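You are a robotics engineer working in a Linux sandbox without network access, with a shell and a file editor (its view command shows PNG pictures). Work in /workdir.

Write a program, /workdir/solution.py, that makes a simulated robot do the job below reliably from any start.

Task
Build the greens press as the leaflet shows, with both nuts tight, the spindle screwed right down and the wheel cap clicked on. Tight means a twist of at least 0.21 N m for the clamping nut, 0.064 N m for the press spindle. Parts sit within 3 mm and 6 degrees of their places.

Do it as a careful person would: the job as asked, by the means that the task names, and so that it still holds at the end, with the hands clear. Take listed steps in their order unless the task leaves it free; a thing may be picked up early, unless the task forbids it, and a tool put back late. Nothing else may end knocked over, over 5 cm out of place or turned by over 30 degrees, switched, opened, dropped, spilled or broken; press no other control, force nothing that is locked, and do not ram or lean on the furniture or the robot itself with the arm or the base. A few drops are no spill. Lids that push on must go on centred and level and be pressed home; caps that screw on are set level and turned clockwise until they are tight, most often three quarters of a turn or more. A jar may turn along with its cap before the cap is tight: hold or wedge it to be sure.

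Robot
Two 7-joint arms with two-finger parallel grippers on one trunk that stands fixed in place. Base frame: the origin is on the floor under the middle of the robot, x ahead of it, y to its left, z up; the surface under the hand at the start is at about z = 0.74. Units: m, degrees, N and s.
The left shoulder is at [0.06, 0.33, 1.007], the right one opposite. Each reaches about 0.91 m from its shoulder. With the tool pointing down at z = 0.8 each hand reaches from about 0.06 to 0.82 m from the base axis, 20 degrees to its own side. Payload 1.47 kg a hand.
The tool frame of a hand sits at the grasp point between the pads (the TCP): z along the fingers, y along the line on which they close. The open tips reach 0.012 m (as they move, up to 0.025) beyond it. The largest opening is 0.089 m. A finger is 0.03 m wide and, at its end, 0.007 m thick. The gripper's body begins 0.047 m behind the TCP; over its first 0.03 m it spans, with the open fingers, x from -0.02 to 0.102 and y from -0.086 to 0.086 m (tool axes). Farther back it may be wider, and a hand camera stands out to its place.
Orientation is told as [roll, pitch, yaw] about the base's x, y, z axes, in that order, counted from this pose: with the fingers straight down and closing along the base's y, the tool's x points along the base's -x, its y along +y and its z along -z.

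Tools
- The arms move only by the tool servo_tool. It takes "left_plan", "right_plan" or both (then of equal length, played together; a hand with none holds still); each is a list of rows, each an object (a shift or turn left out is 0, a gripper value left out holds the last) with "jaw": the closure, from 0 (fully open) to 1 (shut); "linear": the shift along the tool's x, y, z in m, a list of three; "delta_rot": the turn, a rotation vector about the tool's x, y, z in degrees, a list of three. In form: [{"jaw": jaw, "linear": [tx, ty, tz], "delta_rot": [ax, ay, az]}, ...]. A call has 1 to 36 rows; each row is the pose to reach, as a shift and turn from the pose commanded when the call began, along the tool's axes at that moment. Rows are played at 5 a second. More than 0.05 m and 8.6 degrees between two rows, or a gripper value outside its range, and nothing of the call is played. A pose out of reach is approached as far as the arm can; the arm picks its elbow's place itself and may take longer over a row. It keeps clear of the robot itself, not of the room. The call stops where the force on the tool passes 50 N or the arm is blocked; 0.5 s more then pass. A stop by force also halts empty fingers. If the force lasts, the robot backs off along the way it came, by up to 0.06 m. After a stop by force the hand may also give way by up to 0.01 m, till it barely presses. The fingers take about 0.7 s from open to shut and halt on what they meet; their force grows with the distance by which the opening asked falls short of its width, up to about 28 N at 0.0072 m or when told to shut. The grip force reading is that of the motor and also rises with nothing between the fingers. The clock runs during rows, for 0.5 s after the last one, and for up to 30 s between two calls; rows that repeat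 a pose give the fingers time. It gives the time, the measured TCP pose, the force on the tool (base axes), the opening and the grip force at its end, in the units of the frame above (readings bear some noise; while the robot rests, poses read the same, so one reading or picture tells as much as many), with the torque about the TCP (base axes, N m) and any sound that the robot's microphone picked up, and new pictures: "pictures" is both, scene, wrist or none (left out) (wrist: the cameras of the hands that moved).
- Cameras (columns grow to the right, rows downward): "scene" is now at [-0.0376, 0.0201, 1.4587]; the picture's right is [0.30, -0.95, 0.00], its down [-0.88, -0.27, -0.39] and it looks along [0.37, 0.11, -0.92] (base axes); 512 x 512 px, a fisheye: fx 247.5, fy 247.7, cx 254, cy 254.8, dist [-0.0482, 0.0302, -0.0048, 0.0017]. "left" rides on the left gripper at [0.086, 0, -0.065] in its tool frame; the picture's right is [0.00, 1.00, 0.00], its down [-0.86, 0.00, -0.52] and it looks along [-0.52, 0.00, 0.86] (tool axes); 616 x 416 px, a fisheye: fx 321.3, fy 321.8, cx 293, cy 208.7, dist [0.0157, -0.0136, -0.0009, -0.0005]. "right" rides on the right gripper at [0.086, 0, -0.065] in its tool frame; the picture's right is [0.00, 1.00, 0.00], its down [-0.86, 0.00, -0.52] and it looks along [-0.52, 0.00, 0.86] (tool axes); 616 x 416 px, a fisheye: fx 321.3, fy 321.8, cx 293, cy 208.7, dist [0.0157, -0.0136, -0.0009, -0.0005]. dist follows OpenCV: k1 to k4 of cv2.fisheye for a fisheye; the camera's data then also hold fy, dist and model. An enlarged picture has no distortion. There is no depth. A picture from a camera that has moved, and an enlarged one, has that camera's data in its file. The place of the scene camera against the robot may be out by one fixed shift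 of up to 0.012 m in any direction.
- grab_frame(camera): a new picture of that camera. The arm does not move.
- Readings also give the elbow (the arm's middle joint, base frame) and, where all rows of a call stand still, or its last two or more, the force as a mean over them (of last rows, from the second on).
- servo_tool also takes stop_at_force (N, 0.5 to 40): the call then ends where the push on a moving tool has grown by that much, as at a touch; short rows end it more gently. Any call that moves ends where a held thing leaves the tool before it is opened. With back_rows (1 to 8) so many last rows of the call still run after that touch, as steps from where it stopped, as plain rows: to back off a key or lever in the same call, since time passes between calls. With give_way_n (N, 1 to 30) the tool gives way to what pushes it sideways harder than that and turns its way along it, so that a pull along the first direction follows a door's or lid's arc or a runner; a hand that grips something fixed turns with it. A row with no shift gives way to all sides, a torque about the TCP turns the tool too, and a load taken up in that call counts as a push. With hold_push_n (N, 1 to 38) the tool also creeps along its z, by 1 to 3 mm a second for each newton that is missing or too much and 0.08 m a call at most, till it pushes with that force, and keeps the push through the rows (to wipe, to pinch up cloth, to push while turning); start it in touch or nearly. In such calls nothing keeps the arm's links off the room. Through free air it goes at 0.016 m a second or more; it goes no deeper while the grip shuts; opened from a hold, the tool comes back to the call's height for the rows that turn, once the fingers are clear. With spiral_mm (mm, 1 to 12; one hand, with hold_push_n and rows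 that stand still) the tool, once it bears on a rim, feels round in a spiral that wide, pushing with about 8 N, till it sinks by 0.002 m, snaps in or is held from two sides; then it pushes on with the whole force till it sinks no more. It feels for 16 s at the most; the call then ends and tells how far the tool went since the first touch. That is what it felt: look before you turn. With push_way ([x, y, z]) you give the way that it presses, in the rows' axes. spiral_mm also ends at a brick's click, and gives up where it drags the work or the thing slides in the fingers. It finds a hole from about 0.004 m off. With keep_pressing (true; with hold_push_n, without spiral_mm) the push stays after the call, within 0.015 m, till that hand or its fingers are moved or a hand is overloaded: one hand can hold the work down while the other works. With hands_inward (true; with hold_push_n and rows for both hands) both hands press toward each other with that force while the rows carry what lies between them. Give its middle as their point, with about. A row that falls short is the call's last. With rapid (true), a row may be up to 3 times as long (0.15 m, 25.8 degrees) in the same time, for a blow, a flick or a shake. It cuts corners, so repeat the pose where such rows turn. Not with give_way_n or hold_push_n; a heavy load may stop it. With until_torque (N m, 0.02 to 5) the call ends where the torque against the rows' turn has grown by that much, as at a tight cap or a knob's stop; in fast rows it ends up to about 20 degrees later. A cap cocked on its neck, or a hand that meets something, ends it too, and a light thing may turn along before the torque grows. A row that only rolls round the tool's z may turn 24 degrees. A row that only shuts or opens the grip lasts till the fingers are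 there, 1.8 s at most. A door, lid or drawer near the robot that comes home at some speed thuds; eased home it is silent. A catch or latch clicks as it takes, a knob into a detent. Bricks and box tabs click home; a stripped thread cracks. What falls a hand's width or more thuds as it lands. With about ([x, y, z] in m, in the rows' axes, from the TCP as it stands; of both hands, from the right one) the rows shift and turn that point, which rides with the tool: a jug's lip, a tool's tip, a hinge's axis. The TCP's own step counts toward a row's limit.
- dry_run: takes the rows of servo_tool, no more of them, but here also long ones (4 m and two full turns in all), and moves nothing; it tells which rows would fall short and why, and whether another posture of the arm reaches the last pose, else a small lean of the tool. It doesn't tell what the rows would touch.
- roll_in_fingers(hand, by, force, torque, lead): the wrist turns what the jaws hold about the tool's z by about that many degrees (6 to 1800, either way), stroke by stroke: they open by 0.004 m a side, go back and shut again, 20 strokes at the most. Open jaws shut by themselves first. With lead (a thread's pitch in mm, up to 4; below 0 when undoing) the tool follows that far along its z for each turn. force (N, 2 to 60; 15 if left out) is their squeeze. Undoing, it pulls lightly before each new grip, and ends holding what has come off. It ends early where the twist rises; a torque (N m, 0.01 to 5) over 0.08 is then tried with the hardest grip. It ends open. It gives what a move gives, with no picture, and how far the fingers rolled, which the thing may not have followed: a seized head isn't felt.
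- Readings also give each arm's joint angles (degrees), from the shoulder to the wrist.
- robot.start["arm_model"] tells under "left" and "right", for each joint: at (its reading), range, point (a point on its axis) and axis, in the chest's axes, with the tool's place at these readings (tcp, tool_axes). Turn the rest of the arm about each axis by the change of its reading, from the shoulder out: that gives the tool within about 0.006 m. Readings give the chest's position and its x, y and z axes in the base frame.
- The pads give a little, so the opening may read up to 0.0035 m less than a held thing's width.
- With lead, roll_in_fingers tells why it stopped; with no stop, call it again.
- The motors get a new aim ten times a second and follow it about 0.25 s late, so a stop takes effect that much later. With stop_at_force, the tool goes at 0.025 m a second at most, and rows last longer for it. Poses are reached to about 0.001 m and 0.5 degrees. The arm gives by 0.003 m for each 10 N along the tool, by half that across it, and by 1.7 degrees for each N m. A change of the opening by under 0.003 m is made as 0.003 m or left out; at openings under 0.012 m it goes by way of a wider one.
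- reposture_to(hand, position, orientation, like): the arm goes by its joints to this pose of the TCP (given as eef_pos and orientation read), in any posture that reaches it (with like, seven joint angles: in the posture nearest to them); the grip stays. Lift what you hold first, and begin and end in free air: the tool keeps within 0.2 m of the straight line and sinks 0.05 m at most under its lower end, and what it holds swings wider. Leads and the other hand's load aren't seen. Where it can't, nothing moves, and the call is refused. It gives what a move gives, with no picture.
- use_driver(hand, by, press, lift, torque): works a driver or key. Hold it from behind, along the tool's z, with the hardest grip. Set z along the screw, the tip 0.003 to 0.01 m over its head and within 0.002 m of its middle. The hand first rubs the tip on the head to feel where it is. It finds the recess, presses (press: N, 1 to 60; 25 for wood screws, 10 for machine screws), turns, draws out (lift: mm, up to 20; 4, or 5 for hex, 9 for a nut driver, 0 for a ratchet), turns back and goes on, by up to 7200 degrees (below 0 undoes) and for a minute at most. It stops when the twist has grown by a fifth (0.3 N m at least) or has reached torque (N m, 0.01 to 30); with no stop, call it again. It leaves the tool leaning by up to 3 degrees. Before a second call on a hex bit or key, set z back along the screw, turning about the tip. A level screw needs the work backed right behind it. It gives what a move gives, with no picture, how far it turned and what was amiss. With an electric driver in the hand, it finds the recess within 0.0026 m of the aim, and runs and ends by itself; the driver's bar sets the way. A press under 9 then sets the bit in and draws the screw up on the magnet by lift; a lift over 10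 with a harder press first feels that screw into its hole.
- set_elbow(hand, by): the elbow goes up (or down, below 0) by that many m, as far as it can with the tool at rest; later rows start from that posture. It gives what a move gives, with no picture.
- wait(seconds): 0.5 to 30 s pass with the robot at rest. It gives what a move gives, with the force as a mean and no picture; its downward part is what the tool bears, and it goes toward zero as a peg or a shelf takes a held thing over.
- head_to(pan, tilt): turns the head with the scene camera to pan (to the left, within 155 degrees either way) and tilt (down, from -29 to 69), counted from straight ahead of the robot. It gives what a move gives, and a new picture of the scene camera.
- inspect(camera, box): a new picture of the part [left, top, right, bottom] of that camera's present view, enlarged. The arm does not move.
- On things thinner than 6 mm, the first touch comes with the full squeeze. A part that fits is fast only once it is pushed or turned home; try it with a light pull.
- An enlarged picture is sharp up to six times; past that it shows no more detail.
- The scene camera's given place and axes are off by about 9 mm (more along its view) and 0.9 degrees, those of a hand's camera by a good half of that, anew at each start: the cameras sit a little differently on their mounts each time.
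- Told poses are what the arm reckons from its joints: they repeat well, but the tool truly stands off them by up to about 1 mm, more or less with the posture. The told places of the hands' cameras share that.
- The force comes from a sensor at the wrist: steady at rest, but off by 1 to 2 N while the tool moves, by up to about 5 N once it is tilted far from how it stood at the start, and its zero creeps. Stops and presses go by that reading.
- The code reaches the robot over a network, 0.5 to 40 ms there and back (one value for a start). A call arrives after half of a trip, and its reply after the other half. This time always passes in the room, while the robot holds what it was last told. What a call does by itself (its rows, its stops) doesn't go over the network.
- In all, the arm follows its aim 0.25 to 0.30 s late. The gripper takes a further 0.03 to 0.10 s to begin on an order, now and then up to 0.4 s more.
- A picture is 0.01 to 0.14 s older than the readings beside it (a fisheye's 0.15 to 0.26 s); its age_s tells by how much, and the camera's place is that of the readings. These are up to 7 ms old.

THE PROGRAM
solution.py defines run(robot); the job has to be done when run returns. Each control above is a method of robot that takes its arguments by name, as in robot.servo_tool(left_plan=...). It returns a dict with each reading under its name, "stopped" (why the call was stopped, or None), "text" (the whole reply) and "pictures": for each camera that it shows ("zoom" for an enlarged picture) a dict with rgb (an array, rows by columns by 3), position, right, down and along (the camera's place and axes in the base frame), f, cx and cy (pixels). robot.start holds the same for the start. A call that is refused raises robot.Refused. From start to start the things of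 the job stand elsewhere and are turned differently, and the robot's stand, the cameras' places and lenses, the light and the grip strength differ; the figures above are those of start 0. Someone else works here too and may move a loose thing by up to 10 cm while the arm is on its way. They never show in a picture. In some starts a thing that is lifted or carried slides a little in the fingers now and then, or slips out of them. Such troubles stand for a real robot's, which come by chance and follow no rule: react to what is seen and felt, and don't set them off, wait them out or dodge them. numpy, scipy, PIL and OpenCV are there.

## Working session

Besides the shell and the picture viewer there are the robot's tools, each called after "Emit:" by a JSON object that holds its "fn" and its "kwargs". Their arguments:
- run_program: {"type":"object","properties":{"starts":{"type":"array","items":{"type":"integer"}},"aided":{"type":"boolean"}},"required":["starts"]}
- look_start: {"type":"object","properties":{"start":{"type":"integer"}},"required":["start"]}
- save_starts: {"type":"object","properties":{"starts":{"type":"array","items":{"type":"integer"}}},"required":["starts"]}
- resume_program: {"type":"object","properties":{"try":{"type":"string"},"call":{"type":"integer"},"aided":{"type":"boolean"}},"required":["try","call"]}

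Start 0 reads:
t: 0.0
left_eef_pos: [0.3894, 0.0442, 1.0545]
left_orientation: [-0.1, -0.1, 0.0]
left_contact_force: [0.0, 0.0, 0.0]
left_moment: [0.0, 0.0, 0.0]
left_width: 0.0889
left_grasp_force: 0.0
left_joint angles: [35.1, -8.6, 5.4, 111.8, 0.8, 76.6, -139.8]
left_elbow: [0.064, 0.321, 1.3052]
right_eef_pos: [0.38, -0.2658, 1.0919]
right_orientation: [-0.1, -0.1, -0.2]
right_contact_force: [0.0, 0.0, 0.0]
right_moment: [0.0, 0.0, 0.0]
right_width: 0.0889
right_grasp_force: 0.1
right_joint angles: [73.9, -44.2, -40.2, 122.0, -26.9, 94.1, -139.1]
right_elbow: [0.0439, -0.5079, 1.245]
chest position: [-0.0, 0.0, 1.0071]
chest axes: [[1.0, -0.0002, 0.0], [0.0002, 1.0, 0.0], [0.0, 0.0, 1.0]]
head pan, tilt: [17.3, 67.3]
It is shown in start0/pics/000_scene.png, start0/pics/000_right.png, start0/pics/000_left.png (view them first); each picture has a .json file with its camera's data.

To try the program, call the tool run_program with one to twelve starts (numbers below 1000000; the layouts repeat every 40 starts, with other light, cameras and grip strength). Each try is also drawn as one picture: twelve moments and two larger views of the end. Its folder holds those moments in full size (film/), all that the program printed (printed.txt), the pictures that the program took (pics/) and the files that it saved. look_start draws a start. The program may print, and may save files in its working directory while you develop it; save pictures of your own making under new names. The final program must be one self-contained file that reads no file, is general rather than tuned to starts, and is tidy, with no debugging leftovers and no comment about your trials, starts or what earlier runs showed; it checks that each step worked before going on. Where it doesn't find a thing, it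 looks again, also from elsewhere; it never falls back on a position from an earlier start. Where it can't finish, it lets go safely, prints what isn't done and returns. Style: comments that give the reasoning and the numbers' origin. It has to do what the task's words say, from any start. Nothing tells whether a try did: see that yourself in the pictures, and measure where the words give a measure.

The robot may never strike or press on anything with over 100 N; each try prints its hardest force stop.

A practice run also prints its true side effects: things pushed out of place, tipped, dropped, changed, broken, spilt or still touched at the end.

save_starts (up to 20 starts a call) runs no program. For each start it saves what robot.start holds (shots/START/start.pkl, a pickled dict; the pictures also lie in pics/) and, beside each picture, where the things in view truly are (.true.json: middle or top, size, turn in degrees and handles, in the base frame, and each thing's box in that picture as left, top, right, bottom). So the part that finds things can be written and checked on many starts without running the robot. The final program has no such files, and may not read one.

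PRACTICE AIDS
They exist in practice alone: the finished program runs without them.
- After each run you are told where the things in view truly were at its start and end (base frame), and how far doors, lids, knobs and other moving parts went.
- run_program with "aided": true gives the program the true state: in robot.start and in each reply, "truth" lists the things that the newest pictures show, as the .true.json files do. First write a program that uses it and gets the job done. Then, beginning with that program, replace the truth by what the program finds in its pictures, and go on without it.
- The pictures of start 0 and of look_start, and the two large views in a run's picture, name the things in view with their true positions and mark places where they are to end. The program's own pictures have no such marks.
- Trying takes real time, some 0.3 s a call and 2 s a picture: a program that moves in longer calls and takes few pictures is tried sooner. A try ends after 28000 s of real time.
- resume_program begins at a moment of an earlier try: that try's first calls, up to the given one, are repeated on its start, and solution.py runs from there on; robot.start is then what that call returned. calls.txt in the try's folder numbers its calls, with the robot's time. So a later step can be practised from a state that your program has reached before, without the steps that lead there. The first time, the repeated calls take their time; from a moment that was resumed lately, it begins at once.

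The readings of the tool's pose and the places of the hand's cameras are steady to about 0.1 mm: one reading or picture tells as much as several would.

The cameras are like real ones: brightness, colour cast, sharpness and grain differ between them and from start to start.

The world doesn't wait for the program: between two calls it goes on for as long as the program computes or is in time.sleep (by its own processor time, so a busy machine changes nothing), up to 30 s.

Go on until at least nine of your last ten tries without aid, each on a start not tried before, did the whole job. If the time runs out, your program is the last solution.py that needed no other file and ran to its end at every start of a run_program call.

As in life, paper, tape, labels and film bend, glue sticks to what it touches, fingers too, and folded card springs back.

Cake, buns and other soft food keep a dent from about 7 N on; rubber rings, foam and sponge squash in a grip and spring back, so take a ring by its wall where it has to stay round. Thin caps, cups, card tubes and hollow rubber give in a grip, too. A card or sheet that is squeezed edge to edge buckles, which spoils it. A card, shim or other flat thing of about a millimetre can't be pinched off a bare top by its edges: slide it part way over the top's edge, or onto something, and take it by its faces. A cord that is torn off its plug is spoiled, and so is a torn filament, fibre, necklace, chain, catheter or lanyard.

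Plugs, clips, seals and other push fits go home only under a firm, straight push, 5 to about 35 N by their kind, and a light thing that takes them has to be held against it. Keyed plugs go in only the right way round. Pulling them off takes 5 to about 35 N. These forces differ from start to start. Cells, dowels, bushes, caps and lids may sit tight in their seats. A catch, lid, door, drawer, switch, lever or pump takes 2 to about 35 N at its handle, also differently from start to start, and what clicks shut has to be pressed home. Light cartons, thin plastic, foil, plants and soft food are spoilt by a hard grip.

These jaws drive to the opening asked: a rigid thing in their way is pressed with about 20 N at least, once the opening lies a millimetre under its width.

```bash
cd /workdir; ls -laR . | head -50; cat start0/pics/*.json; nproc; free -g; python3 -c "import cv2, scipy, numpy; print(cv2.__version__, scipy.__version__, numpy.__version__)"; pip list 2>/dev/null
```

```text
.:
total 16
drwxr-xr-x  4 agent agent 4096 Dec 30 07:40 .
drwxr-xr-x 22 root  root  4096 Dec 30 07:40 ..
drwxr-xr-x  2 agent agent 4096 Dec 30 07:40 pics
drwxr-xr-x  3 agent agent 4096 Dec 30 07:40 start0

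./pics:
total 8
drwxr-xr-x 2 agent agent 4096 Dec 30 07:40 .
drwxr-xr-x 4 agent agent 4096 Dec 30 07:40 ..

./start0:
total 12
drwxr-xr-x 3 agent agent 4096 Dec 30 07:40 .
drwxr-xr-x 4 agent agent 4096 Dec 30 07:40 ..
drwxr-xr-x 2 agent agent 4096 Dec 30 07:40 pics

./start0/pics:
total 1096
drwxr-xr-x 2 agent agent   4096 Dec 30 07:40 .
drwxr-xr-x 3 agent agent   4096 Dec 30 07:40 ..
-rw-r--r-- 1 agent agent    274 Jan  1  1970 000_left.json
-rw-r--r-- 1 agent agent 348213 Jan  1  1970 000_left.png
-rw-r--r-- 1 agent agent    275 Jan  1  1970 000_right.json
-rw-r--r-- 1 agent agent 334684 Jan  1  1970 000_right.png
-rw-r--r-- 1 agent agent    276 Jan  1  1970 000_scene.json
-rw-r--r-- 1 agent agent 412091 Jan  1  1970 000_scene.png
{"position": [0.3033, 0.044, 1.1196], "right": [-0.0002, 1.0, -0.0027], "down": [0.8557, 0.0015, 0.5175], "along": [0.5175, -0.0022, -0.8557], "f": 321.3, "cx": 293.0, "cy": 208.7, "fy": 321.8, "dist": [0.0157, -0.0136, -0.0009, -0.0005], "model": "fisheye", "age_s": 0.236}{"position": [0.2938, -0.2652, 1.1572], "right": [0.0028, 1.0, -0.0023], "down": [0.8554, -0.0012, 0.5179], "along": [0.5179, -0.0033, -0.8554], "f": 321.3, "cx": 293.0, "cy": 208.7, "fy": 321.8, "dist": [0.0157, -0.0136, -0.0009, -0.0005], "model": "fisheye", "age_s": 0.19}{"position": [-0.0376, 0.0201, 1.4587], "right": [0.2976, -0.9547, 0.0], "down": [-0.8807, -0.2745, -0.3859], "along": [0.3685, 0.1149, -0.9225], "f": 247.5, "cx": 254.0, "cy": 254.8, "fy": 247.7, "dist": [-0.0482, 0.0302, -0.0048, 0.0017], "model": "fisheye", "age_s": 0.238}2
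               total        used        free      shared  buff/cache   available
Mem:               3           0           3           0           0           3
Swap:              0           0           0
4.12.0 1.16.1 2.3.5
```

View /workdir/start0/pics/000_scene.png

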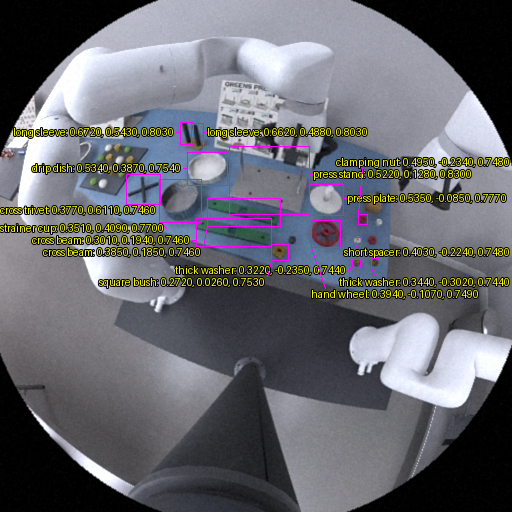

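View /workdir/start0/pics/000_right.png

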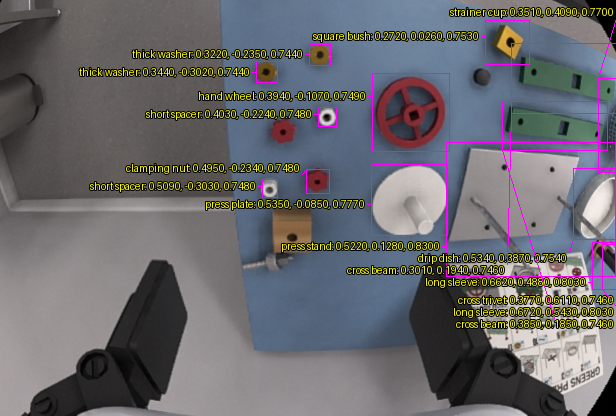

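View /workdir/start0/pics/000_left.png

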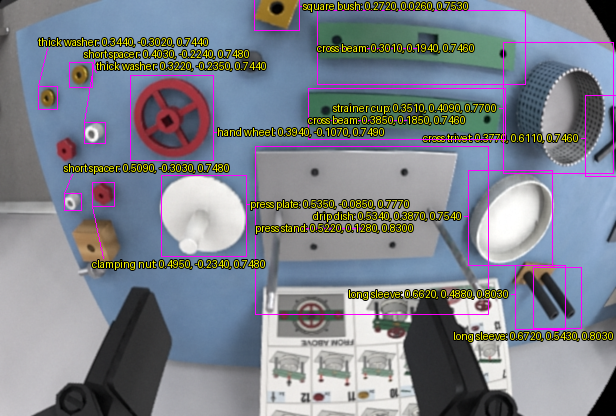

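Emit:
{"fn": "save_starts", "kwargs": {"starts": [0,1,2,3,4,5,6,7,8,9,10,11,12,13,14,15,16,17,18,19]}}

```text
shots/0: start.pkl, pics/000_scene.true.json, pics/000_right.true.json, pics/000_left.true.json
shots/1: start.pkl, pics/000_scene.true.json, pics/000_right.true.json, pics/000_left.true.json
shots/2: start.pkl, pics/000_scene.true.json, pics/000_right.true.json, pics/000_left.true.json
shots/3: start.pkl, pics/000_scene.true.json, pics/000_right.true.json, pics/000_left.true.json
shots/4: start.pkl, pics/000_scene.true.json, pics/000_right.true.json, pics/000_left.true.json
shots/5: start.pkl, pics/000_scene.true.json, pics/000_right.true.json, pics/000_left.true.json
shots/6: start.pkl, pics/000_scene.true.json, pics/000_right.true.json, pics/000_left.true.json
shots/7: start.pkl, pics/000_scene.true.json, pics/000_right.true.json, pics/000_left.true.json
shots/8: start.pkl, pics/000_scene.true.json, pics/000_right.true.json, pics/000_left.true.json
shots/9: start.pkl, pics/000_scene.true.json, pics/000_right.true.json, pics/000_left.true.json
shots/10: start.pkl, pics/000_scene.true.json, pics/000_right.true.json, pics/000_left.true.json
shots/11: start.pkl, pics/000_scene.true.json, pics/000_right.true.json, pics/000_left.true.json
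shots/12: start.pkl, pics/000_scene.true.json, pics/000_right.true.json, pics/000_left.true.json
shots/13: start.pkl, pics/000_scene.true.json, pics/000_right.true.json, pics/000_left.true.json
shots/14: start.pkl, pics/000_scene.true.json, pics/000_right.true.json, pics/000_left.true.json
shots/15: start.pkl, pics/000_scene.true.json, pics/000_right.true.json, pics/000_left.true.json
shots/16: start.pkl, pics/000_scene.true.json, pics/000_right.true.json, pics/000_left.true.json
shots/17: start.pkl, pics/000_scene.true.json, pics/000_right.true.json, pics/000_left.true.json
shots/18: start.pkl, pics/000_scene.true.json, pics/000_right.true.json, pics/000_left.true.json
shots/19: start.pkl, pics/000_scene.true.json, pics/000_right.true.json, pics/000_left.true.json
```

Emit:
{"fn": "look_start", "kwargs": {"start": 1}}

```text
t: 0.0
left_eef_pos: [0.4086, 0.2173, 1.0369]
left_orientation: [0.0, 0.0, 0.0]
left_contact_force: [0.0, 0.0, 0.0]
left_moment: [0.0, 0.0, 0.0]
left_width: 0.0888
left_grasp_force: 0.1
left_joint angles: [37.5, -23.0, -16.4, 127.0, -6.6, 75.2, -156.0]
left_elbow: [0.015, 0.383, 1.296]
right_eef_pos: [0.3772, -0.1051, 1.0723]
right_orientation: [0.0, 0.0, 0.0]
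right_contact_force: [0.0, 0.0, 0.0]
right_moment: [0.0, 0.0, 0.0]
right_width: 0.0888
right_grasp_force: 0.0
right_joint angles: [48.7, -17.8, -11.2, 117.4, -3.5, 80.1, -141.4]
right_elbow: [0.041, -0.3669, 1.3021]
chest position: [-0.0001, 0.0, 1.0071]
chest axes: [[1.0, -0.0002, 0.0], [0.0002, 1.0, 0.0], [0.0, 0.0, 1.0]]
head pan, tilt: [11.2, 48.0]
pictures: runs/002_start1/pics/000_scene.png, runs/002_start1/pics/000_right.png, runs/002_start1/pics/000_left.png
```

```bash
cd /workdir; ls shots/0 shots/0/pics; cat shots/0/pics/000_scene.true.json; echo; python3 -c "
import pickle
s=pickle.load(open('shots/0/start.pkl','rb'))
for k,v in s.items():
    if k=='pictures':
        for c,p in v.items(): print(c,{a:(b if a!='rgb' else b.shape) for a,b in p.items()})
    else: print(k,repr(v))
"
```

```text
shots/0:
pics
start.pkl

shots/0/pics:
000_left.json
000_left.png
000_left.true.json
000_right.json
000_right.png
000_right.true.json
000_scene.json
000_scene.png
000_scene.true.json
{"time_s": 0.0, "things": [{"name": "press stand", "centre": [0.522, 0.128, 0.83], "size": [0.26, 0.17, 0.181], "yaw": -89.0, "tilt": 0, "foot_top_z": [0.74, 0.921], "box": [229, 146, 309, 214]}, {"name": "drip dish", "centre": [0.534, 0.387, 0.754], "size": [0.15, 0.15, 0.028], "yaw": -93.0, "tilt": 0, "foot_top_z": [0.74, 0.768], "box": [187, 152, 227, 185]}, {"name": "cross trivet", "centre": [0.377, 0.611, 0.746], "size": [0.138, 0.138, 0.012], "yaw": -143.0, "tilt": 0, "foot_top_z": [0.74, 0.752], "box": [126, 174, 160, 204]}, {"name": "strainer cup", "centre": [0.351, 0.409, 0.77], "size": [0.136, 0.136, 0.06], "yaw": 3.0, "tilt": 0, "foot_top_z": [0.74, 0.8], "box": [159, 179, 201, 222]}, {"name": "press plate", "centre": [0.535, -0.085, 0.777], "size": [0.124, 0.124, 0.075], "yaw":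 -90.0, "tilt": 0, "foot_top_z": [0.74, 0.815], "box": [309, 184, 343, 215]}, {"name": "long sleeve", "centre": [0.672, 0.543, 0.803], "size": [0.022, 0.022, 0.11], "yaw": -100.0, "tilt": 0, "foot_top_z": [0.748, 0.858], "box": [180, 122, 193, 144]}, {"name": "cross beam", "centre": [0.301, 0.194, 0.746], "size": [0.25, 0.04, 0.012], "yaw": -87.0, "tilt": 0, "foot_top_z": [0.74, 0.752], "box": [196, 218, 271, 246]}, {"name": "short spacer", "centre": [0.509, -0.303, 0.748], "size": [0.022, 0.022, 0.016], "yaw": -29.0, "tilt": 0, "foot_top_z": [0.74, 0.756]}, {"name": "thick washer", "centre": [0.322, -0.235, 0.744], "size": [0.026, 0.026, 0.008], "yaw": 175.0, "tilt": 0, "foot_top_z": [0.74, 0.748], "box": [352, 259, 360, 267]}, {"name": "long sleeve", "centre": [0.662, 0.488, 0.803], "size": [0.022, 0.022, 0.11], "yaw": -100.0, "tilt": 0, "foot_top_z": [0.748, 0.858], "box": [191, 123, 203, 147]}, {"name": "cross beam", "centre": [0.385, 0.185, 0.746], "size": [0.25, 0.04, 0.012], "yaw": -89.0, "tilt": 0, "foot_top_z": [0.74, 0.752], "box": [207, 198, 280, 226]}, {"name": "short spacer", "centre": [0.403, -0.224, 0.748], "size": [0.022, 0.022, 0.016], "yaw": -129.0, "tilt": 0, "foot_top_z": [0.74, 0.756], "box": [353, 237, 361, 245]}, {"name": "thick washer", "centre": [0.344, -0.302, 0.744], "size": [0.026, 0.026, 0.008], "yaw": 20.0, "tilt": 0, "foot_top_z": [0.74, 0.748], "box": [371, 258, 379, 267]}, {"name": "square bush", "centre": [0.272, 0.026, 0.753], "size": [0.036, 0.036, 0.026], "yaw": 69.0, "tilt": 0, "foot_top_z": [0.74, 0.766], "box": [271, 244, 288, 260]}, {"name": "hand wheel", "centre": [0.394, -0.107, 0.749], "size": [0.1, 0.1, 0.018], "yaw": 25.0, "tilt": 0, "foot_top_z": [0.74, 0.758], "box": [311, 220, 340, 247]}, {"name": "clamping nut", "centre":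 [0.495, -0.234, 0.748], "size": [0.032, 0.032, 0.017], "yaw": -36.0, "tilt": 0, "foot_top_z": [0.74, 0.757], "box": [358, 214, 367, 224]}]}
stopped None
text 't: 0.0\nleft_eef_pos: [0.3894, 0.0442, 1.0545]\nleft_orientation: [-0.1, -0.1, 0.0]\nleft_contact_force: [0.0, 0.0, 0.0]\nleft_moment: [0.0, 0.0, 0.0]\nleft_width: 0.0889\nleft_grasp_force: 0.0\nleft_joint angles: [35.1, -8.6, 5.4, 111.8, 0.8, 76.6, -139.8]\nleft_elbow: [0.064, 0.321, 1.3052]\nright_eef_pos: [0.38, -0.2658, 1.0919]\nright_orientation: [-0.1, -0.1, -0.2]\nright_contact_force: [0.0, 0.0, 0.0]\nright_moment: [0.0, 0.0, 0.0]\nright_width: 0.0889\nright_grasp_force: 0.1\nright_joint angles: [73.9, -44.2, -40.2, 122.0, -26.9, 94.1, -139.1]\nright_elbow: [0.0439, -0.5079, 1.245]\nchest position: [-0.0, 0.0, 1.0071]\nchest axes: [[1.0, -0.0002, 0.0], [0.0002, 1.0, 0.0], [0.0, 0.0, 1.0]]\nhead pan, tilt: [17.3, 67.3]'
t 0.0
left_eef_pos [0.3894, 0.0442, 1.0545]
left_orientation [-0.1, -0.1, 0.0]
left_contact_force [0.0, 0.0, 0.0]
left_moment [0.0, 0.0, 0.0]
left_width 0.0889
left_grasp_force 0.0
left_joint angles [35.1, -8.6, 5.4, 111.8, 0.8, 76.6, -139.8]
left_elbow [0.064, 0.321, 1.3052]
right_eef_pos [0.38, -0.2658, 1.0919]
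right_orientation [-0.1, -0.1, -0.2]
right_contact_force [0.0, 0.0, 0.0]
right_moment [0.0, 0.0, 0.0]
right_width 0.0889
right_grasp_force 0.1
right_joint angles [73.9, -44.2, -40.2, 122.0, -26.9, 94.1, -139.1]
right_elbow [0.0439, -0.5079, 1.245]
chest position [-0.0, 0.0, 1.0071]
chest axes [[1.0, -0.0002, 0.0], [0.0002, 1.0, 0.0], [0.0, 0.0, 1.0]]
head pan, tilt [17.3, 67.3]
scene {'position': array([-0.0376,  0.0201,  1.4587]), 'right': array([ 0.2976, -0.9547,  0.    ]), 'down': array([-0.8807, -0.2745, -0.3859]), 'along': array([ 0.3685,  0.1149, -0.9225]), 'f': 247.5, 'cx': 254.0, 'cy': 254.8, 'fy': 247.7, 'dist': array([-0.0482,  0.0302, -0.0048,  0.0017]), 'model': 'fisheye', 'age_s': 0.238, 'rgb': (512, 512, 3)}
right {'position': array([ 0.2938, -0.2652,  1.1572]), 'right': array([ 0.0028,  1.    , -0.0023]), 'down': array([ 0.8554, -0.0012,  0.5179]), 'along': array([ 0.5179, -0.0033, -0.8554]), 'f': 321.3, 'cx': 293.0, 'cy': 208.7, 'fy': 321.8, 'dist': array([ 0.0157, -0.0136, -0.0009, -0.0005]), 'model': 'fisheye', 'age_s': 0.19, 'rgb': (416, 616, 3)}
left {'position': array([0.3033, 0.044 , 1.1196]), 'right': array([-2.0e-04,  1.0e+00, -2.7e-03]), 'down': array([0.8557, 0.0015, 0.5175]), 'along': array([ 0.5175, -0.0022, -0.8557]), 'f': 321.3, 'cx': 293.0, 'cy': 208.7, 'fy': 321.8, 'dist': array([ 0.0157, -0.0136, -0.0009, -0.0005]), 'model': 'fisheye', 'age_s': 0.236, 'rgb': (416, 616, 3)}
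arm_model {'left': {'at': [35.08, -8.55, 5.41, 111.83, 0.85, 76.58, -139.75], 'range': [[-175.0, 175.0], [-116.0, 118.0], [-175.0, 175.0], [-3.0, 181.0], [-175.0, 175.0], [-95.0, 178.0], [-175.0, 175.0]], 'point': [[0.06, 0.33, 0.0], [0.06, 0.33, 0.0], [0.0243, 0.355, 0.2897], [0.0638, 0.3213, 0.2975], [0.3311, 0.0936, 0.2941], [0.3311, 0.0936, 0.2941], [0.3893, 0.0444, 0.1972]], 'axis': [[0.0, 0.0, -1.0], [0.5747, 0.8184, 0.0], [0.1217, -0.0855, -0.9889], [0.6484, 0.7612, 0.014], [-0.7429, 0.6285, 0.2303], [0.6458, 0.7635, -0.0004], [-0.0012, 0.0015, 1.0]], 'slides': [False, False, False, False, False, False, False], 'tcp': [0.3895, 0.0442, 0.0474], 'tool_axes': [[-1.0, -0.0004, -0.0012], [-0.0004, 1.0, -0.0015], [0.0012, -0.0015, -1.0]]}, 'right': {'at': [73.95, -44.2, -40.16, 122.05, -26.91, 94.05, -139.15], 'range': [[-175.0, 175.0], [-116.0, 118.0], [-175.0, 175.0], [-3.0, 181.0], [-175.0, 175.0], [-95.0, 178.0], [-175.0, 175.0]], 'point': [[0.06, -0.33, 0.0], [0.06, -0.33, 0.0], [0.0035, -0.5263, 0.21], [0.044, -0.508, 0.238], [0.322, -0.3149, 0.3314], [0.322, -0.3149, 0.3314], [0.3798, -0.2654, 0.2345]], 'axis': [[0.0, 0.0, 1.0], [-0.961, 0.2766, 0.0], [-0.1928, -0.67, 0.7169], [-0.6066, 0.6557, 0.4496], [0.7561, 0.6506, 0.0713], [-0.6522, 0.7581, -0.002], [0.0017, -0.0012, -1.0]], 'slides': [False, False, False, False, False, False, False], 'tcp': [0.38, -0.2656, 0.0847], 'tool_axes': [[-1.0, 0.0026, -0.0017], [0.0026, 1.0, -0.0012], [0.0017, -0.0012, -1.0]]}}
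```

View /workdir/runs/002_start1/pics/000_scene.png

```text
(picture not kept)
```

Emit:
{"fn": "save_starts", "kwargs": {"starts": [20,21,22,23,24,25,26,27,28,29,30,31,32,33,34,35,36,37,38,39]}}

```text
shots/20: start.pkl, pics/000_scene.true.json, pics/000_right.true.json, pics/000_left.true.json
shots/21: start.pkl, pics/000_scene.true.json, pics/000_right.true.json, pics/000_left.true.json
shots/22: start.pkl, pics/000_scene.true.json, pics/000_right.true.json, pics/000_left.true.json
shots/23: start.pkl, pics/000_scene.true.json, pics/000_right.true.json, pics/000_left.true.json
shots/24: start.pkl, pics/000_scene.true.json, pics/000_right.true.json, pics/000_left.true.json
shots/25: start.pkl, pics/000_scene.true.json, pics/000_right.true.json, pics/000_left.true.json
shots/26: start.pkl, pics/000_scene.true.json, pics/000_right.true.json, pics/000_left.true.json
shots/27: start.pkl, pics/000_scene.true.json, pics/000_right.true.json, pics/000_left.true.json
shots/28: start.pkl, pics/000_scene.true.json, pics/000_right.true.json, pics/000_left.true.json
shots/29: start.pkl, pics/000_scene.true.json, pics/000_right.true.json, pics/000_left.true.json
shots/30: start.pkl, pics/000_scene.true.json, pics/000_right.true.json, pics/000_left.true.json
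shots/31: start.pkl, pics/000_scene.true.json, pics/000_right.true.json, pics/000_left.true.json
shots/32: start.pkl, pics/000_scene.true.json, pics/000_right.true.json, pics/000_left.true.json
shots/33: start.pkl, pics/000_scene.true.json, pics/000_right.true.json, pics/000_left.true.json
shots/34: start.pkl, pics/000_scene.true.json, pics/000_right.true.json, pics/000_left.true.json
shots/35: start.pkl, pics/000_scene.true.json, pics/000_right.true.json, pics/000_left.true.json
shots/36: start.pkl, pics/000_scene.true.json, pics/000_right.true.json, pics/000_left.true.json
shots/37: start.pkl, pics/000_scene.true.json, pics/000_right.true.json, pics/000_left.true.json
shots/38: start.pkl, pics/000_scene.true.json, pics/000_right.true.json, pics/000_left.true.json
shots/39: start.pkl, pics/000_scene.true.json, pics/000_right.true.json, pics/000_left.true.json
```

```bash
cd /workdir; cat > /tmp/lay.py <<'E'
import json,glob,pickle,numpy as np
for s in range(40):
    th={}
    for c in ['scene','left','right']:
        try: d=json.load(open(f'shots/{s}/pics/000_{c}.true.json'))
        except: continue
        for t in d['things']:
            th[(t['name'],tuple(t['centre']))]=t
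    st=[t for t in th.values() if t['name']=='press stand']
    S=pickle.load(open(f'shots/{s}/start.pkl','rb'))
    print(s, S['left_eef_pos'],S['right_eef_pos'],S['head pan, tilt'], S['chest position'])
    for k in sorted(th):
        t=th[k]; print('    ',t['name'],t['centre'],t['size'],t['yaw'],t['foot_top_z'], {a:b for a,b in t.items() if a not in('name','centre','size','yaw','foot_top_z','box','tilt')})
E
python3 /tmp/lay.py | head -120
```

```text
0 [0.3894, 0.0442, 1.0545] [0.38, -0.2658, 1.0919] [17.3, 67.3] [-0.0, 0.0, 1.0071]
     clamping nut [0.495, -0.234, 0.748] [0.032, 0.032, 0.017] -36.0 [0.74, 0.757] {}
     cross beam [0.301, 0.194, 0.746] [0.25, 0.04, 0.012] -87.0 [0.74, 0.752] {}
     cross beam [0.385, 0.185, 0.746] [0.25, 0.04, 0.012] -89.0 [0.74, 0.752] {}
     cross trivet [0.377, 0.611, 0.746] [0.138, 0.138, 0.012] -143.0 [0.74, 0.752] {}
     drip dish [0.534, 0.387, 0.754] [0.15, 0.15, 0.028] -93.0 [0.74, 0.768] {}
     hand wheel [0.394, -0.107, 0.749] [0.1, 0.1, 0.018] 25.0 [0.74, 0.758] {}
     long sleeve [0.662, 0.488, 0.803] [0.022, 0.022, 0.11] -100.0 [0.748, 0.858] {}
     long sleeve [0.672, 0.543, 0.803] [0.022, 0.022, 0.11] -100.0 [0.748, 0.858] {}
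     press plate [0.535, -0.085, 0.777] [0.124, 0.124, 0.075] -90.0 [0.74, 0.815] {}
     press stand [0.522, 0.128, 0.83] [0.26, 0.17, 0.181] -89.0 [0.74, 0.921] {}
     short spacer [0.403, -0.224, 0.748] [0.022, 0.022, 0.016] -129.0 [0.74, 0.756] {}
     short spacer [0.509, -0.303, 0.748] [0.022, 0.022, 0.016] -29.0 [0.74, 0.756] {}
     square bush [0.272, 0.026, 0.753] [0.036, 0.036, 0.026] 69.0 [0.74, 0.766] {}
     strainer cup [0.351, 0.409, 0.77] [0.136, 0.136, 0.06] 3.0 [0.74, 0.8] {}
     thick washer [0.322, -0.235, 0.744] [0.026, 0.026, 0.008] 175.0 [0.74, 0.748] {}
     thick washer [0.344, -0.302, 0.744] [0.026, 0.026, 0.008] 20.0 [0.74, 0.748] {}
1 [0.4086, 0.2173, 1.0369] [0.3772, -0.1051, 1.0723] [11.2, 48.0] [-0.0001, 0.0, 1.0071]
     clamping nut [0.571, -0.063, 0.748] [0.032, 0.032, 0.017] -27.0 [0.74, 0.757] {}
     cross beam [0.44, 0.253, 0.746] [0.25, 0.04, 0.012] -88.0 [0.74, 0.752] {}
     cross beam [0.52, 0.24, 0.746] [0.25, 0.04, 0.012] -90.0 [0.74, 0.752] {}
     cross trivet [0.605, 0.669, 0.746] [0.138, 0.138, 0.012] -49.0 [0.74, 0.752] {}
     drip dish [0.696, 0.483, 0.754] [0.15, 0.15, 0.028] -83.0 [0.74, 0.768] {}
     hand wheel [0.559, 0.029, 0.749] [0.1, 0.1, 0.018] -85.0 [0.74, 0.758] {}
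     long sleeve [0.768, 0.643, 0.803] [0.022, 0.022, 0.11] -112.0 [0.748, 0.858] {}
     long sleeve [0.79, 0.695, 0.803] [0.022, 0.022, 0.11] -112.0 [0.748, 0.858] {}
     press plate [0.7, 0.014, 0.777] [0.124, 0.124, 0.075] -88.0 [0.74, 0.815] {}
     press stand [0.653, 0.232, 0.83] [0.26, 0.17, 0.181] -87.0 [0.74, 0.921] {}
     short spacer [0.499, -0.122, 0.748] [0.022, 0.022, 0.016] -102.0 [0.74, 0.756] {}
     short spacer [0.52, -0.066, 0.748] [0.022, 0.022, 0.016] -85.0 [0.74, 0.756] {}
     square bush [0.82, -0.066, 0.753] [0.036, 0.036, 0.026] 27.0 [0.74, 0.766] {}
     strainer cup [0.498, 0.51, 0.77] [0.136, 0.136, 0.06] -102.0 [0.74, 0.8] {}
     thick washer [0.443, -0.066, 0.744] [0.026, 0.026, 0.008] -174.0 [0.74, 0.748] {}
     thick washer [0.697, -0.106, 0.744] [0.026, 0.026, 0.008] 54.0 [0.74, 0.748] {}
2 [0.3834, 0.079, 1.0778] [0.4217, -0.1909, 1.0305] [28.6, 58.8] [-0.0001, 0.0, 1.007]
     clamping nut [0.474, -0.182, 0.748] [0.032, 0.032, 0.017] 88.0 [0.74, 0.757] {}
     cross beam [0.374, 0.152, 0.746] [0.25, 0.04, 0.012] -91.0 [0.74, 0.752] {}
     cross beam [0.454, 0.161, 0.746] [0.25, 0.04, 0.012] 80.0 [0.74, 0.752] {}
     cross trivet [0.552, 0.617, 0.746] [0.138, 0.138, 0.012] -94.0 [0.74, 0.752] {}
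     drip dish [0.662, 0.408, 0.754] [0.15, 0.15, 0.028] -89.0 [0.74, 0.768] {}
     hand wheel [0.423, -0.048, 0.749] [0.1, 0.1, 0.018] -87.0 [0.74, 0.758] {}
     long sleeve [0.719, 0.591, 0.803] [0.022, 0.022, 0.11] -61.0 [0.748, 0.858] {}
     long sleeve [0.747, 0.542, 0.803] [0.022, 0.022, 0.11] -61.0 [0.748, 0.858] {}
     press plate [0.673, -0.07, 0.777] [0.124, 0.124, 0.075] 85.0 [0.74, 0.815] {}
     press stand [0.625, 0.146, 0.83] [0.26, 0.17, 0.181] -91.0 [0.74, 0.921] {}
     short spacer [0.337, -0.251, 0.748] [0.022, 0.022, 0.016] 135.0 [0.74, 0.756] {}
     short spacer [0.466, -0.233, 0.748] [0.022, 0.022, 0.016] 82.0 [0.74, 0.756] {}
     square bush [0.468, -0.297, 0.753] [0.036, 0.036, 0.026] 166.0 [0.74, 0.766] {}
     strainer cup [0.428, 0.391, 0.77] [0.136, 0.136, 0.06] -80.0 [0.74, 0.8] {}
     thick washer [0.384, -0.262, 0.744] [0.026, 0.026, 0.008] 106.0 [0.74, 0.748] {}
     thick washer [0.805, -0.097, 0.744] [0.026, 0.026, 0.008] 50.0 [0.74, 0.748] {}
3 [0.4595, 0.0548, 1.0131] [0.3867, -0.2546, 1.0821] [7.1, 55.9] [-0.0001, -0.0, 1.0068]
     clamping nut [0.482, -0.214, 0.748] [0.032, 0.032, 0.017] -95.0 [0.74, 0.757] {}
     cross beam [0.33, 0.166, 0.746] [0.25, 0.04, 0.012] -86.0 [0.74, 0.752] {}
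     cross beam [0.425, 0.155, 0.746] [0.25, 0.04, 0.012] -93.0 [0.74, 0.752] {}
     cross trivet [0.521, 0.569, 0.746] [0.138, 0.138, 0.012] -60.0 [0.74, 0.752] {}
     drip dish [0.57, 0.394, 0.754] [0.15, 0.15, 0.028] -90.0 [0.74, 0.768] {}
     hand wheel [0.439, -0.091, 0.749] [0.1, 0.1, 0.018] -130.0 [0.74, 0.758] {}
     long sleeve [0.706, 0.425, 0.803] [0.022, 0.022, 0.11] -90.0 [0.748, 0.858] {}
     long sleeve [0.706, 0.481, 0.803] [0.022, 0.022, 0.11] -90.0 [0.748, 0.858] {}
     press plate [0.611, -0.09, 0.777] [0.124, 0.124, 0.075] -86.0 [0.74, 0.815] {}
     press stand [0.568, 0.138, 0.83] [0.26, 0.17, 0.181] -83.0 [0.74, 0.921] {}
     short spacer [0.355, -0.225, 0.748] [0.022, 0.022, 0.016] -169.0 [0.74, 0.756] {}
     short spacer [0.531, -0.193, 0.748] [0.022, 0.022, 0.016] 110.0 [0.74, 0.756] {}
     square bush [0.733, -0.137, 0.753] [0.036, 0.036, 0.026] 16.0 [0.74, 0.766] {}
     strainer cup [0.398, 0.402, 0.77] [0.136, 0.136, 0.06] -82.0 [0.74, 0.8] {}
     thick washer [0.354, -0.297, 0.744] [0.026, 0.026, 0.008] -95.0 [0.74, 0.748] {}
     thick washer [0.412, -0.21, 0.744] [0.026, 0.026, 0.008] -125.0 [0.74, 0.748] {}
4 [0.441, 0.1402, 0.9899] [0.4134, -0.2084, 1.0599] [26.6, 52.6] [-0.0002, -0.0001, 1.0071]
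     clamping nut [0.483, -0.178, 0.748] [0.032, 0.032, 0.017] -12.0 [0.74, 0.757] {}
     cross beam [0.341, 0.173, 0.746] [0.25, 0.04, 0.012] -95.0 [0.74, 0.752] {}
     cross beam [0.424, 0.215, 0.746] [0.25, 0.04, 0.012] -93.0 [0.74, 0.752] {}
     cross trivet [0.502, 0.681, 0.746] [0.138, 0.138, 0.012] 97.0 [0.74, 0.752] {}
     drip dish [0.601, 0.442, 0.754] [0.15, 0.15, 0.028] -98.0 [0.74, 0.768] {}
     hand wheel [0.437, -0.024, 0.749] [0.1, 0.1, 0.018] -92.0 [0.74, 0.758] {}
     long sleeve [0.662, 0.594, 0.803] [0.022, 0.022, 0.11] -94.0 [0.748, 0.858] {}
     long sleeve [0.666, 0.65, 0.803] [0.022, 0.022, 0.11] -94.0 [0.748, 0.858] {}
     press plate [0.585, -0.035, 0.777] [0.124, 0.124, 0.075] -90.0 [0.74, 0.815] {}
     press stand [0.56, 0.189, 0.83] [0.26, 0.17, 0.181] -90.0 [0.74, 0.921] {}
     short spacer [0.352, -0.081, 0.748] [0.022, 0.022, 0.016] -117.0 [0.74, 0.756] {}
     short spacer [0.491, -0.262, 0.748] [0.022, 0.022, 0.016] -18.0 [0.74, 0.756] {}
     square bush [0.685, -0.099, 0.753] [0.036, 0.036, 0.026] 81.0 [0.74, 0.766] {}
     strainer cup [0.41, 0.478, 0.77] [0.136, 0.136, 0.06] -80.0 [0.74, 0.8] {}
     thick washer [0.378, -0.217, 0.744] [0.026, 0.026, 0.008] -89.0 [0.74, 0.748] {}
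     thick washer [0.443, -0.124, 0.744] [0.026, 0.026, 0.008] -93.0 [0.74, 0.748] {}
5 [0.4295, 0.1721, 0.9958] [0.4245, -0.1841, 1.0398] [23.3, 58.6] [-0.0, -0.0, 1.007]
     clamping nut [0.599, -0.101, 0.748] [0.032, 0.032, 0.017] 38.0 [0.74, 0.757] {}
     cross beam [0.391, 0.223, 0.746] [0.25, 0.04, 0.012] -97.0 [0.74, 0.752] {}
     cross beam [0.481, 0.22, 0.746] [0.25, 0.04, 0.012] -98.0 [0.74, 0.752] {}
     cross trivet [0.504, 0.69, 0.746] [0.138, 0.138, 0.012] 104.0 [0.74, 0.752] {}
     drip dish [0.632, 0.483, 0.754] [0.15, 0.15, 0.028] -89.0 [0.74, 0.768] {}
     hand wheel [0.507, -0.016, 0.749] [0.1, 0.1, 0.018] 91.0 [0.74, 0.758] {}
     long sleeve [0.707, 0.68, 0.803] [0.022, 0.022, 0.11] -85.0 [0.748, 0.858] {}
     long sleeve [0.712, 0.624, 0.803] [0.022, 0.022, 0.11] -85.0 [0.748, 0.858] {}
     press plate [0.635, 0.015, 0.777] [0.124, 0.124, 0.075] -90.0 [0.74, 0.815] {}
     press stand [0.627, 0.242, 0.83] [0.26, 0.17, 0.181] -91.0 [0.74, 0.921] {}
     short spacer [0.352, 0.066, 0.748] [0.022, 0.022, 0.016] 121.0 [0.74, 0.756] {}
     short spacer [0.745, -0.133, 0.748] [0.022, 0.022, 0.016] 160.0 [0.74, 0.756] {}
     square bush [0.446, -0.148, 0.753] [0.036, 0.036, 0.026] 4.0 [0.74, 0.766] {}
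     strainer cup [0.454, 0.464, 0.77] [0.136, 0.136, 0.06] -87.0 [0.74, 0.8] {}
     thick washer [0.373, -0.057, 0.744] [0.026, 0.026, 0.008] 18.0 [0.74, 0.748] {}
     thick washer [0.391, -0.184, 0.744] [0.026, 0.026, 0.008] 42.0 [0.74, 0.748] {}
6 [0.4324, 0.165, 1.0288] [0.3974, -0.238, 1.0763] [12.1, 58.9] [0.0, 0.0001, 1.0068]
     clamping nut [0.566, -0.204, 0.748] [0.032, 0.032, 0.017] 94.0 [0.74, 0.757] {}
     cross beam [0.434, 0.162, 0.746] [0.25, 0.04, 0.012] -91.0 [0.74, 0.752] {}
     cross beam [0.553, 0.17, 0.746] [0.25, 0.04, 0.012] -92.0 [0.74, 0.752] {}
     cross trivet [0.624, 0.605, 0.746] [0.138, 0.138, 0.012] 138.0 [0.74, 0.752] {}
     drip dish [0.682, 0.382, 0.754] [0.15, 0.15, 0.028] -91.0 [0.74, 0.768] {}
     hand wheel [0.553, -0.101, 0.749] [0.1, 0.1, 0.018] -94.0 [0.74, 0.758] {}
     long sleeve [0.831, 0.548, 0.803] [0.022, 0.022, 0.11] -81.0 [0.748, 0.858] {}
     long sleeve [0.84, 0.493, 0.803] [0.022, 0.022, 0.11] -81.0 [0.748, 0.858] {}
     press plate [0.699, -0.075, 0.777] [0.124, 0.124, 0.075] -89.0 [0.74, 0.815] {}
     press stand [0.682, 0.154, 0.83] [0.26, 0.17, 0.181] -91.0 [0.74, 0.921] {}
     short spacer [0.434, -0.296, 0.748] [0.022, 0.022, 0.016] -59.0 [0.74, 0.756] {}
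     short spacer [0.63, -0.285, 0.748] [0.022, 0.022, 0.016] 53.0 [0.74, 0.756] {}
     square bush [0.805, -0.297, 0.753] [0.036, 0.036, 0.026] 21.0 [0.74, 0.766] {}
     strainer cup [0.483, 0.39, 0.77] [0.136, 0.136, 0.06] -92.0 [0.74, 0.8] {}
     thick washer [0.427, -0.227, 0.744] [0.026, 0.026, 0.008] 102.0 [0.74, 0.748] {}
     thick washer [0.49, -0.206, 0.744] [0.026, 0.026, 0.008] -123.0 [0.74, 0.748] {}
7 [0.4933, 0.0915, 0.9938] [0.4151, -0.3026, 1.0461] [11.7, 65.0] [-0.0, 0.0, 1.007]Traceback (most recent call last):
  File "/tmp/lay.py", line 13, in <module>
    t=th[k]; print('    ',t['name'],t['centre'],t['size'],t['yaw'],t['foot_top_z'], {a:b for a,b in t.items() if a not in('name','centre','size','yaw','foot_top_z','box','tilt')})
             ~~~~~^^^^^^^^^^^^^^^^^^^^^^^^^^^^^^^^^^^^^^^^^^^^^^^^^^^^^^^^^^^^^^^^^^^^^^^^^^^^^^^^^^^^^^^^^^^^^^^^^^^^^^^^^^^^^^^^^^^^^^^^^^^^^^^^^^^^^^^^^^^^^^^^^^^^^^^^^^^^^^^^^
BrokenPipeError: [Errno 32] Broken pipe
```

```bash
cd /workdir; cat > solution.py <<'E'
import numpy as np, cv2
def run(robot):
    print(robot.start.keys())
    for t in robot.start.get('truth',[]): print(t)
    r=robot.servo_tool(left_plan=[{"linear":[0.02*i,0.04*i,0]} for i in range(1,9)],right_plan=[{"linear":[0.01*i,-0.02*i,0]} for i in range(1,9)])
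    print(r['text'])
    r=robot.head_to(pan=12,tilt=40)
    print(r['text'])
    r=robot.inspect(camera='scene',box=[200,150,320,270])
    print(r['text']); print({k:(v if k!='rgb' else v.shape) for k,v in r['pictures']['zoom'].items()})
    r=robot.inspect(camera='scene',box=[120,180,400,400])
E
```

```text
(no output)
```

Emit:
{"fn": "run_program", "kwargs": {"starts": [0], "aided": true}}

```text
start 0: the program ran to its end; ended at 4 s after 4 calls; force stops 0; side effects: none; picture: runs/004_start0/film.png
truly, at the start (base frame, m): press stand middle [0.522, 0.128, 0.83], turned -89.0 degrees; drip dish middle [0.534, 0.387, 0.754], turned -93.0 degrees; cross trivet middle [0.377, 0.611, 0.746], turned -143.0 degrees; strainer cup middle [0.351, 0.409, 0.77], turned 3.0 degrees; press plate middle [0.535, -0.085, 0.777], turned -90.0 degrees; long sleeve middle [0.672, 0.543, 0.803], turned -100.0 degrees; cross beam middle [0.301, 0.194, 0.746], turned -87.0 degrees; short spacer middle [0.509, -0.303, 0.748], turned -29.0 degrees; thick washer middle [0.322, -0.235, 0.744], turned 175.0 degrees; long sleeve middle [0.662, 0.488, 0.803], turned -100.0 degrees; cross beam middle [0.385, 0.185, 0.746], turned -89.0 degrees; short spacer middle [0.403, -0.224, 0.748], turned -129.0 degrees; thick washer middle [0.344, -0.302, 0.744], turned 20.0 degrees; square bush middle [0.272, 0.026, 0.753], turned 69.0 degrees; hand wheel middle [0.394, -0.107, 0.749], turned 25.0 degrees; clamping nut middle [0.495, -0.234, 0.748], turned -36.0 degrees
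truly, at the end (base frame, m): press stand middle [0.522, 0.128, 0.83], turned -89.0 degrees; drip dish middle [0.534, 0.387, 0.754], turned -93.0 degrees; cross trivet middle [0.377, 0.611, 0.746], turned -143.0 degrees; strainer cup middle [0.351, 0.409, 0.77], turned 3.0 degrees; press plate middle [0.535, -0.085, 0.777], turned -90.0 degrees; long sleeve middle [0.672, 0.543, 0.803], turned -100.0 degrees; cross beam middle [0.301, 0.194, 0.746], turned -87.0 degrees; short spacer middle [0.509, -0.303, 0.748], turned -29.0 degrees; thick washer middle [0.322, -0.235, 0.744], turned 175.0 degrees; long sleeve middle [0.662, 0.488, 0.803], turned -100.0 degrees; cross beam middle [0.385, 0.185, 0.746], turned -89.0 degrees; short spacer middle [0.403, -0.224, 0.748], turned -129.0 degrees; thick washer middle [0.344, -0.302, 0.744], turned 20.0 degrees; square bush middle [0.272, 0.026, 0.753], turned 69.0 degrees; hand wheel middle [0.394, -0.107, 0.749], turned 25.0 degrees; clamping nut middle [0.495, -0.234, 0.748], turned -36.0 degrees
tilt': 0, 'foot_top_z': [0.74, 0.756]}
{'name': 'thick washer', 'centre': [0.344, -0.302, 0.744], 'size': [0.026, 0.026, 0.008], 'yaw': 20.0, 'tilt': 0, 'foot_top_z': [0.74, 0.748]}
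{'name': 'square bush', 'centre': [0.272, 0.026, 0.753], 'size': [0.036, 0.036, 0.026], 'yaw': 69.0, 'tilt': 0, 'foot_top_z': [0.74, 0.766]}
{'name': 'hand wheel', 'centre': [0.394, -0.107, 0.749], 'size': [0.1, 0.1, 0.018], 'yaw': 25.0, 'tilt': 0, 'foot_top_z': [0.74, 0.758]}
{'name': 'clamping nut', 'centre': [0.495, -0.234, 0.748], 'size': [0.032, 0.032, 0.017], 'yaw': -36.0, 'tilt': 0, 'foot_top_z': [0.74, 0.757]}
t: 3.0
left_eef_pos: [0.2293, 0.3641, 1.0539]
left_orientation: [-0.1, 0.0, 0.0]
left_contact_force: [0.3, -0.6, 0.1]
left_moment: [0.1, 0.03, 0.0]
left_width: 0.0889
left_grasp_force: 0.1
left_joint angles: [32.4, -69.7, -19.7, 145.4, -18.9, 102.4, -158.9]
left_elbow: [-0.148, 0.4831, 1.1549]
right_eef_pos: [0.2993, -0.4258, 1.0917]
right_orientation: [0.0, -0.1, -0.2]
right_contact_force: [0.5, 0.1, 0.1]
right_moment: [-0.01, 0.07, 0.0]
right_width: 0.0889
right_grasp_force: 0.0
right_joint angles: [57.7, -68.0, -35.7, 128.2, -35.5, 111.0, -151.6]
right_elbow: [-0.0511, -0.5632, 1.1558]
left joints allow a turn about the tool's z of: [120.0, -360.0]
right joints allow a turn about the tool's z of: [360.0, -70.0]
chest position: [-0.0, 0.0, 1.0071]
chest axes: [[1.0, 0.0, 0.0], [0.0, 1.0, 0.0], [0.0, 0.0, 1.0]]
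head pan, tilt: [17.3, 67.3]
t: 4.3
left_eef_pos: [0.2294, 0.3641, 1.0539]
left_orientation: [-0.1, 0.0, 0.0]
left_contact_force: [0.1, -0.9, 0.0]
left_moment: [0.14, 0.0, 0.0]
left_width: 0.0889
left_grasp_force: 0.0
left_joint angles: [32.4, -69.7, -19.8, 145.4, -18.9, 102.4, -158.9]
left_elbow: [-0.148, 0.4831, 1.1549]
right_eef_pos: [0.2993, -0.4257, 1.0917]
right_orientation: [-0.1, -0.1, -0.2]
right_contact_force: [0.6, 0.1, 0.1]
right_moment: [-0.01, 0.08, 0.0]
right_width: 0.0889
right_grasp_force: 0.0
right_joint angles: [57.7, -68.0, -35.7, 128.2, -35.5, 111.0, -151.6]
right_elbow: [-0.0511, -0.5632, 1.1558]
chest position: [-0.0, 0.0, 1.0071]
chest axes: [[1.0, 0.0, 0.0], [0.0, 1.0, 0.0], [0.0, 0.0, 1.0]]
head pan, tilt: [12.0, 40.1]
3.87 times; it has an f, cx and cy of its own
{'position': array([-3.0000e-04,  2.1600e-02,  1.5002e+00]), 'right': array([ 0.2076, -0.9782,  0.    ]), 'down': array([-0.6301, -0.1337, -0.7649]), 'along': array([ 0.7482,  0.1588, -0.6442]), 'f': 958.8, 'cx': 229.1, 'cy': 449.9, 'age_s': 0.233, 'rgb': (512, 512, 3)}
```

```bash
cd /workdir; ls -R runs/004_start0; cat runs/004_start0/calls.txt; head -c 1500 runs/004_start0/printed.txt
```

```text
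runs/004_start0:
calls.txt
film
film.png
pics
printed.txt
solution.py

runs/004_start0/film:
00_0s.png
01_0s.png
02_0s.png
03_4s.png
04_4s.png
05_4s.png
06_4s.png
07_4s.png
08_4s.png
09_4s.png
10_4s.png
11_4s.png

runs/004_start0/pics:
000_left.json
000_left.png
000_right.json
000_right.png
000_scene.json
000_scene.png
002_scene.json
002_scene.png
003_zoom.json
003_zoom.png
004_zoom.json
004_zoom.png
1 3.0 s servo_tool
2 4.3 s head_to
3 4.3 s inspect
4 4.3 s inspect
dict_keys(['stopped', 'text', 't', 'left_eef_pos', 'left_orientation', 'left_contact_force', 'left_moment', 'left_width', 'left_grasp_force', 'left_joint angles', 'left_elbow', 'right_eef_pos', 'right_orientation', 'right_contact_force', 'right_moment', 'right_width', 'right_grasp_force', 'right_joint angles', 'right_elbow', 'chest position', 'chest axes', 'head pan, tilt', 'truth', 'pictures', 'arm_model'])
{'name': 'press stand', 'centre': [0.522, 0.128, 0.83], 'size': [0.26, 0.17, 0.181], 'yaw': -89.0, 'tilt': 0, 'foot_top_z': [0.74, 0.921]}
{'name': 'drip dish', 'centre': [0.534, 0.387, 0.754], 'size': [0.15, 0.15, 0.028], 'yaw': -93.0, 'tilt': 0, 'foot_top_z': [0.74, 0.768]}
{'name': 'cross trivet', 'centre': [0.377, 0.611, 0.746], 'size': [0.138, 0.138, 0.012], 'yaw': -143.0, 'tilt': 0, 'foot_top_z': [0.74, 0.752]}
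{'name': 'strainer cup', 'centre': [0.351, 0.409, 0.77], 'size': [0.136, 0.136, 0.06], 'yaw': 3.0, 'tilt': 0, 'foot_top_z': [0.74, 0.8]}
{'name': 'press plate', 'centre': [0.535, -0.085, 0.777], 'size': [0.124, 0.124, 0.075], 'yaw': -90.0, 'tilt': 0, 'foot_top_z': [0.74, 0.815]}
{'name': 'long sleeve', 'centre': [0.672, 0.543, 0.803], 'size': [0.022, 0.022, 0.11], 'yaw': -100.0, 'tilt': 0, 'foot_top_z': [0.748, 0.858]}
{'name': 'cross beam', 'centre': [0.301, 0.194, 0.746], 'size': [0.25, 0.04, 0.012], 'yaw': -87.0, 'tilt': 0, 'foot_top_z': [0.74, 0.752]}
{'name': 'short spacer', 'centre': [0.509, -0.303, 0.748], 'size': [0.022, 0.022, 0.016], 'yaw': -29.0, '
```

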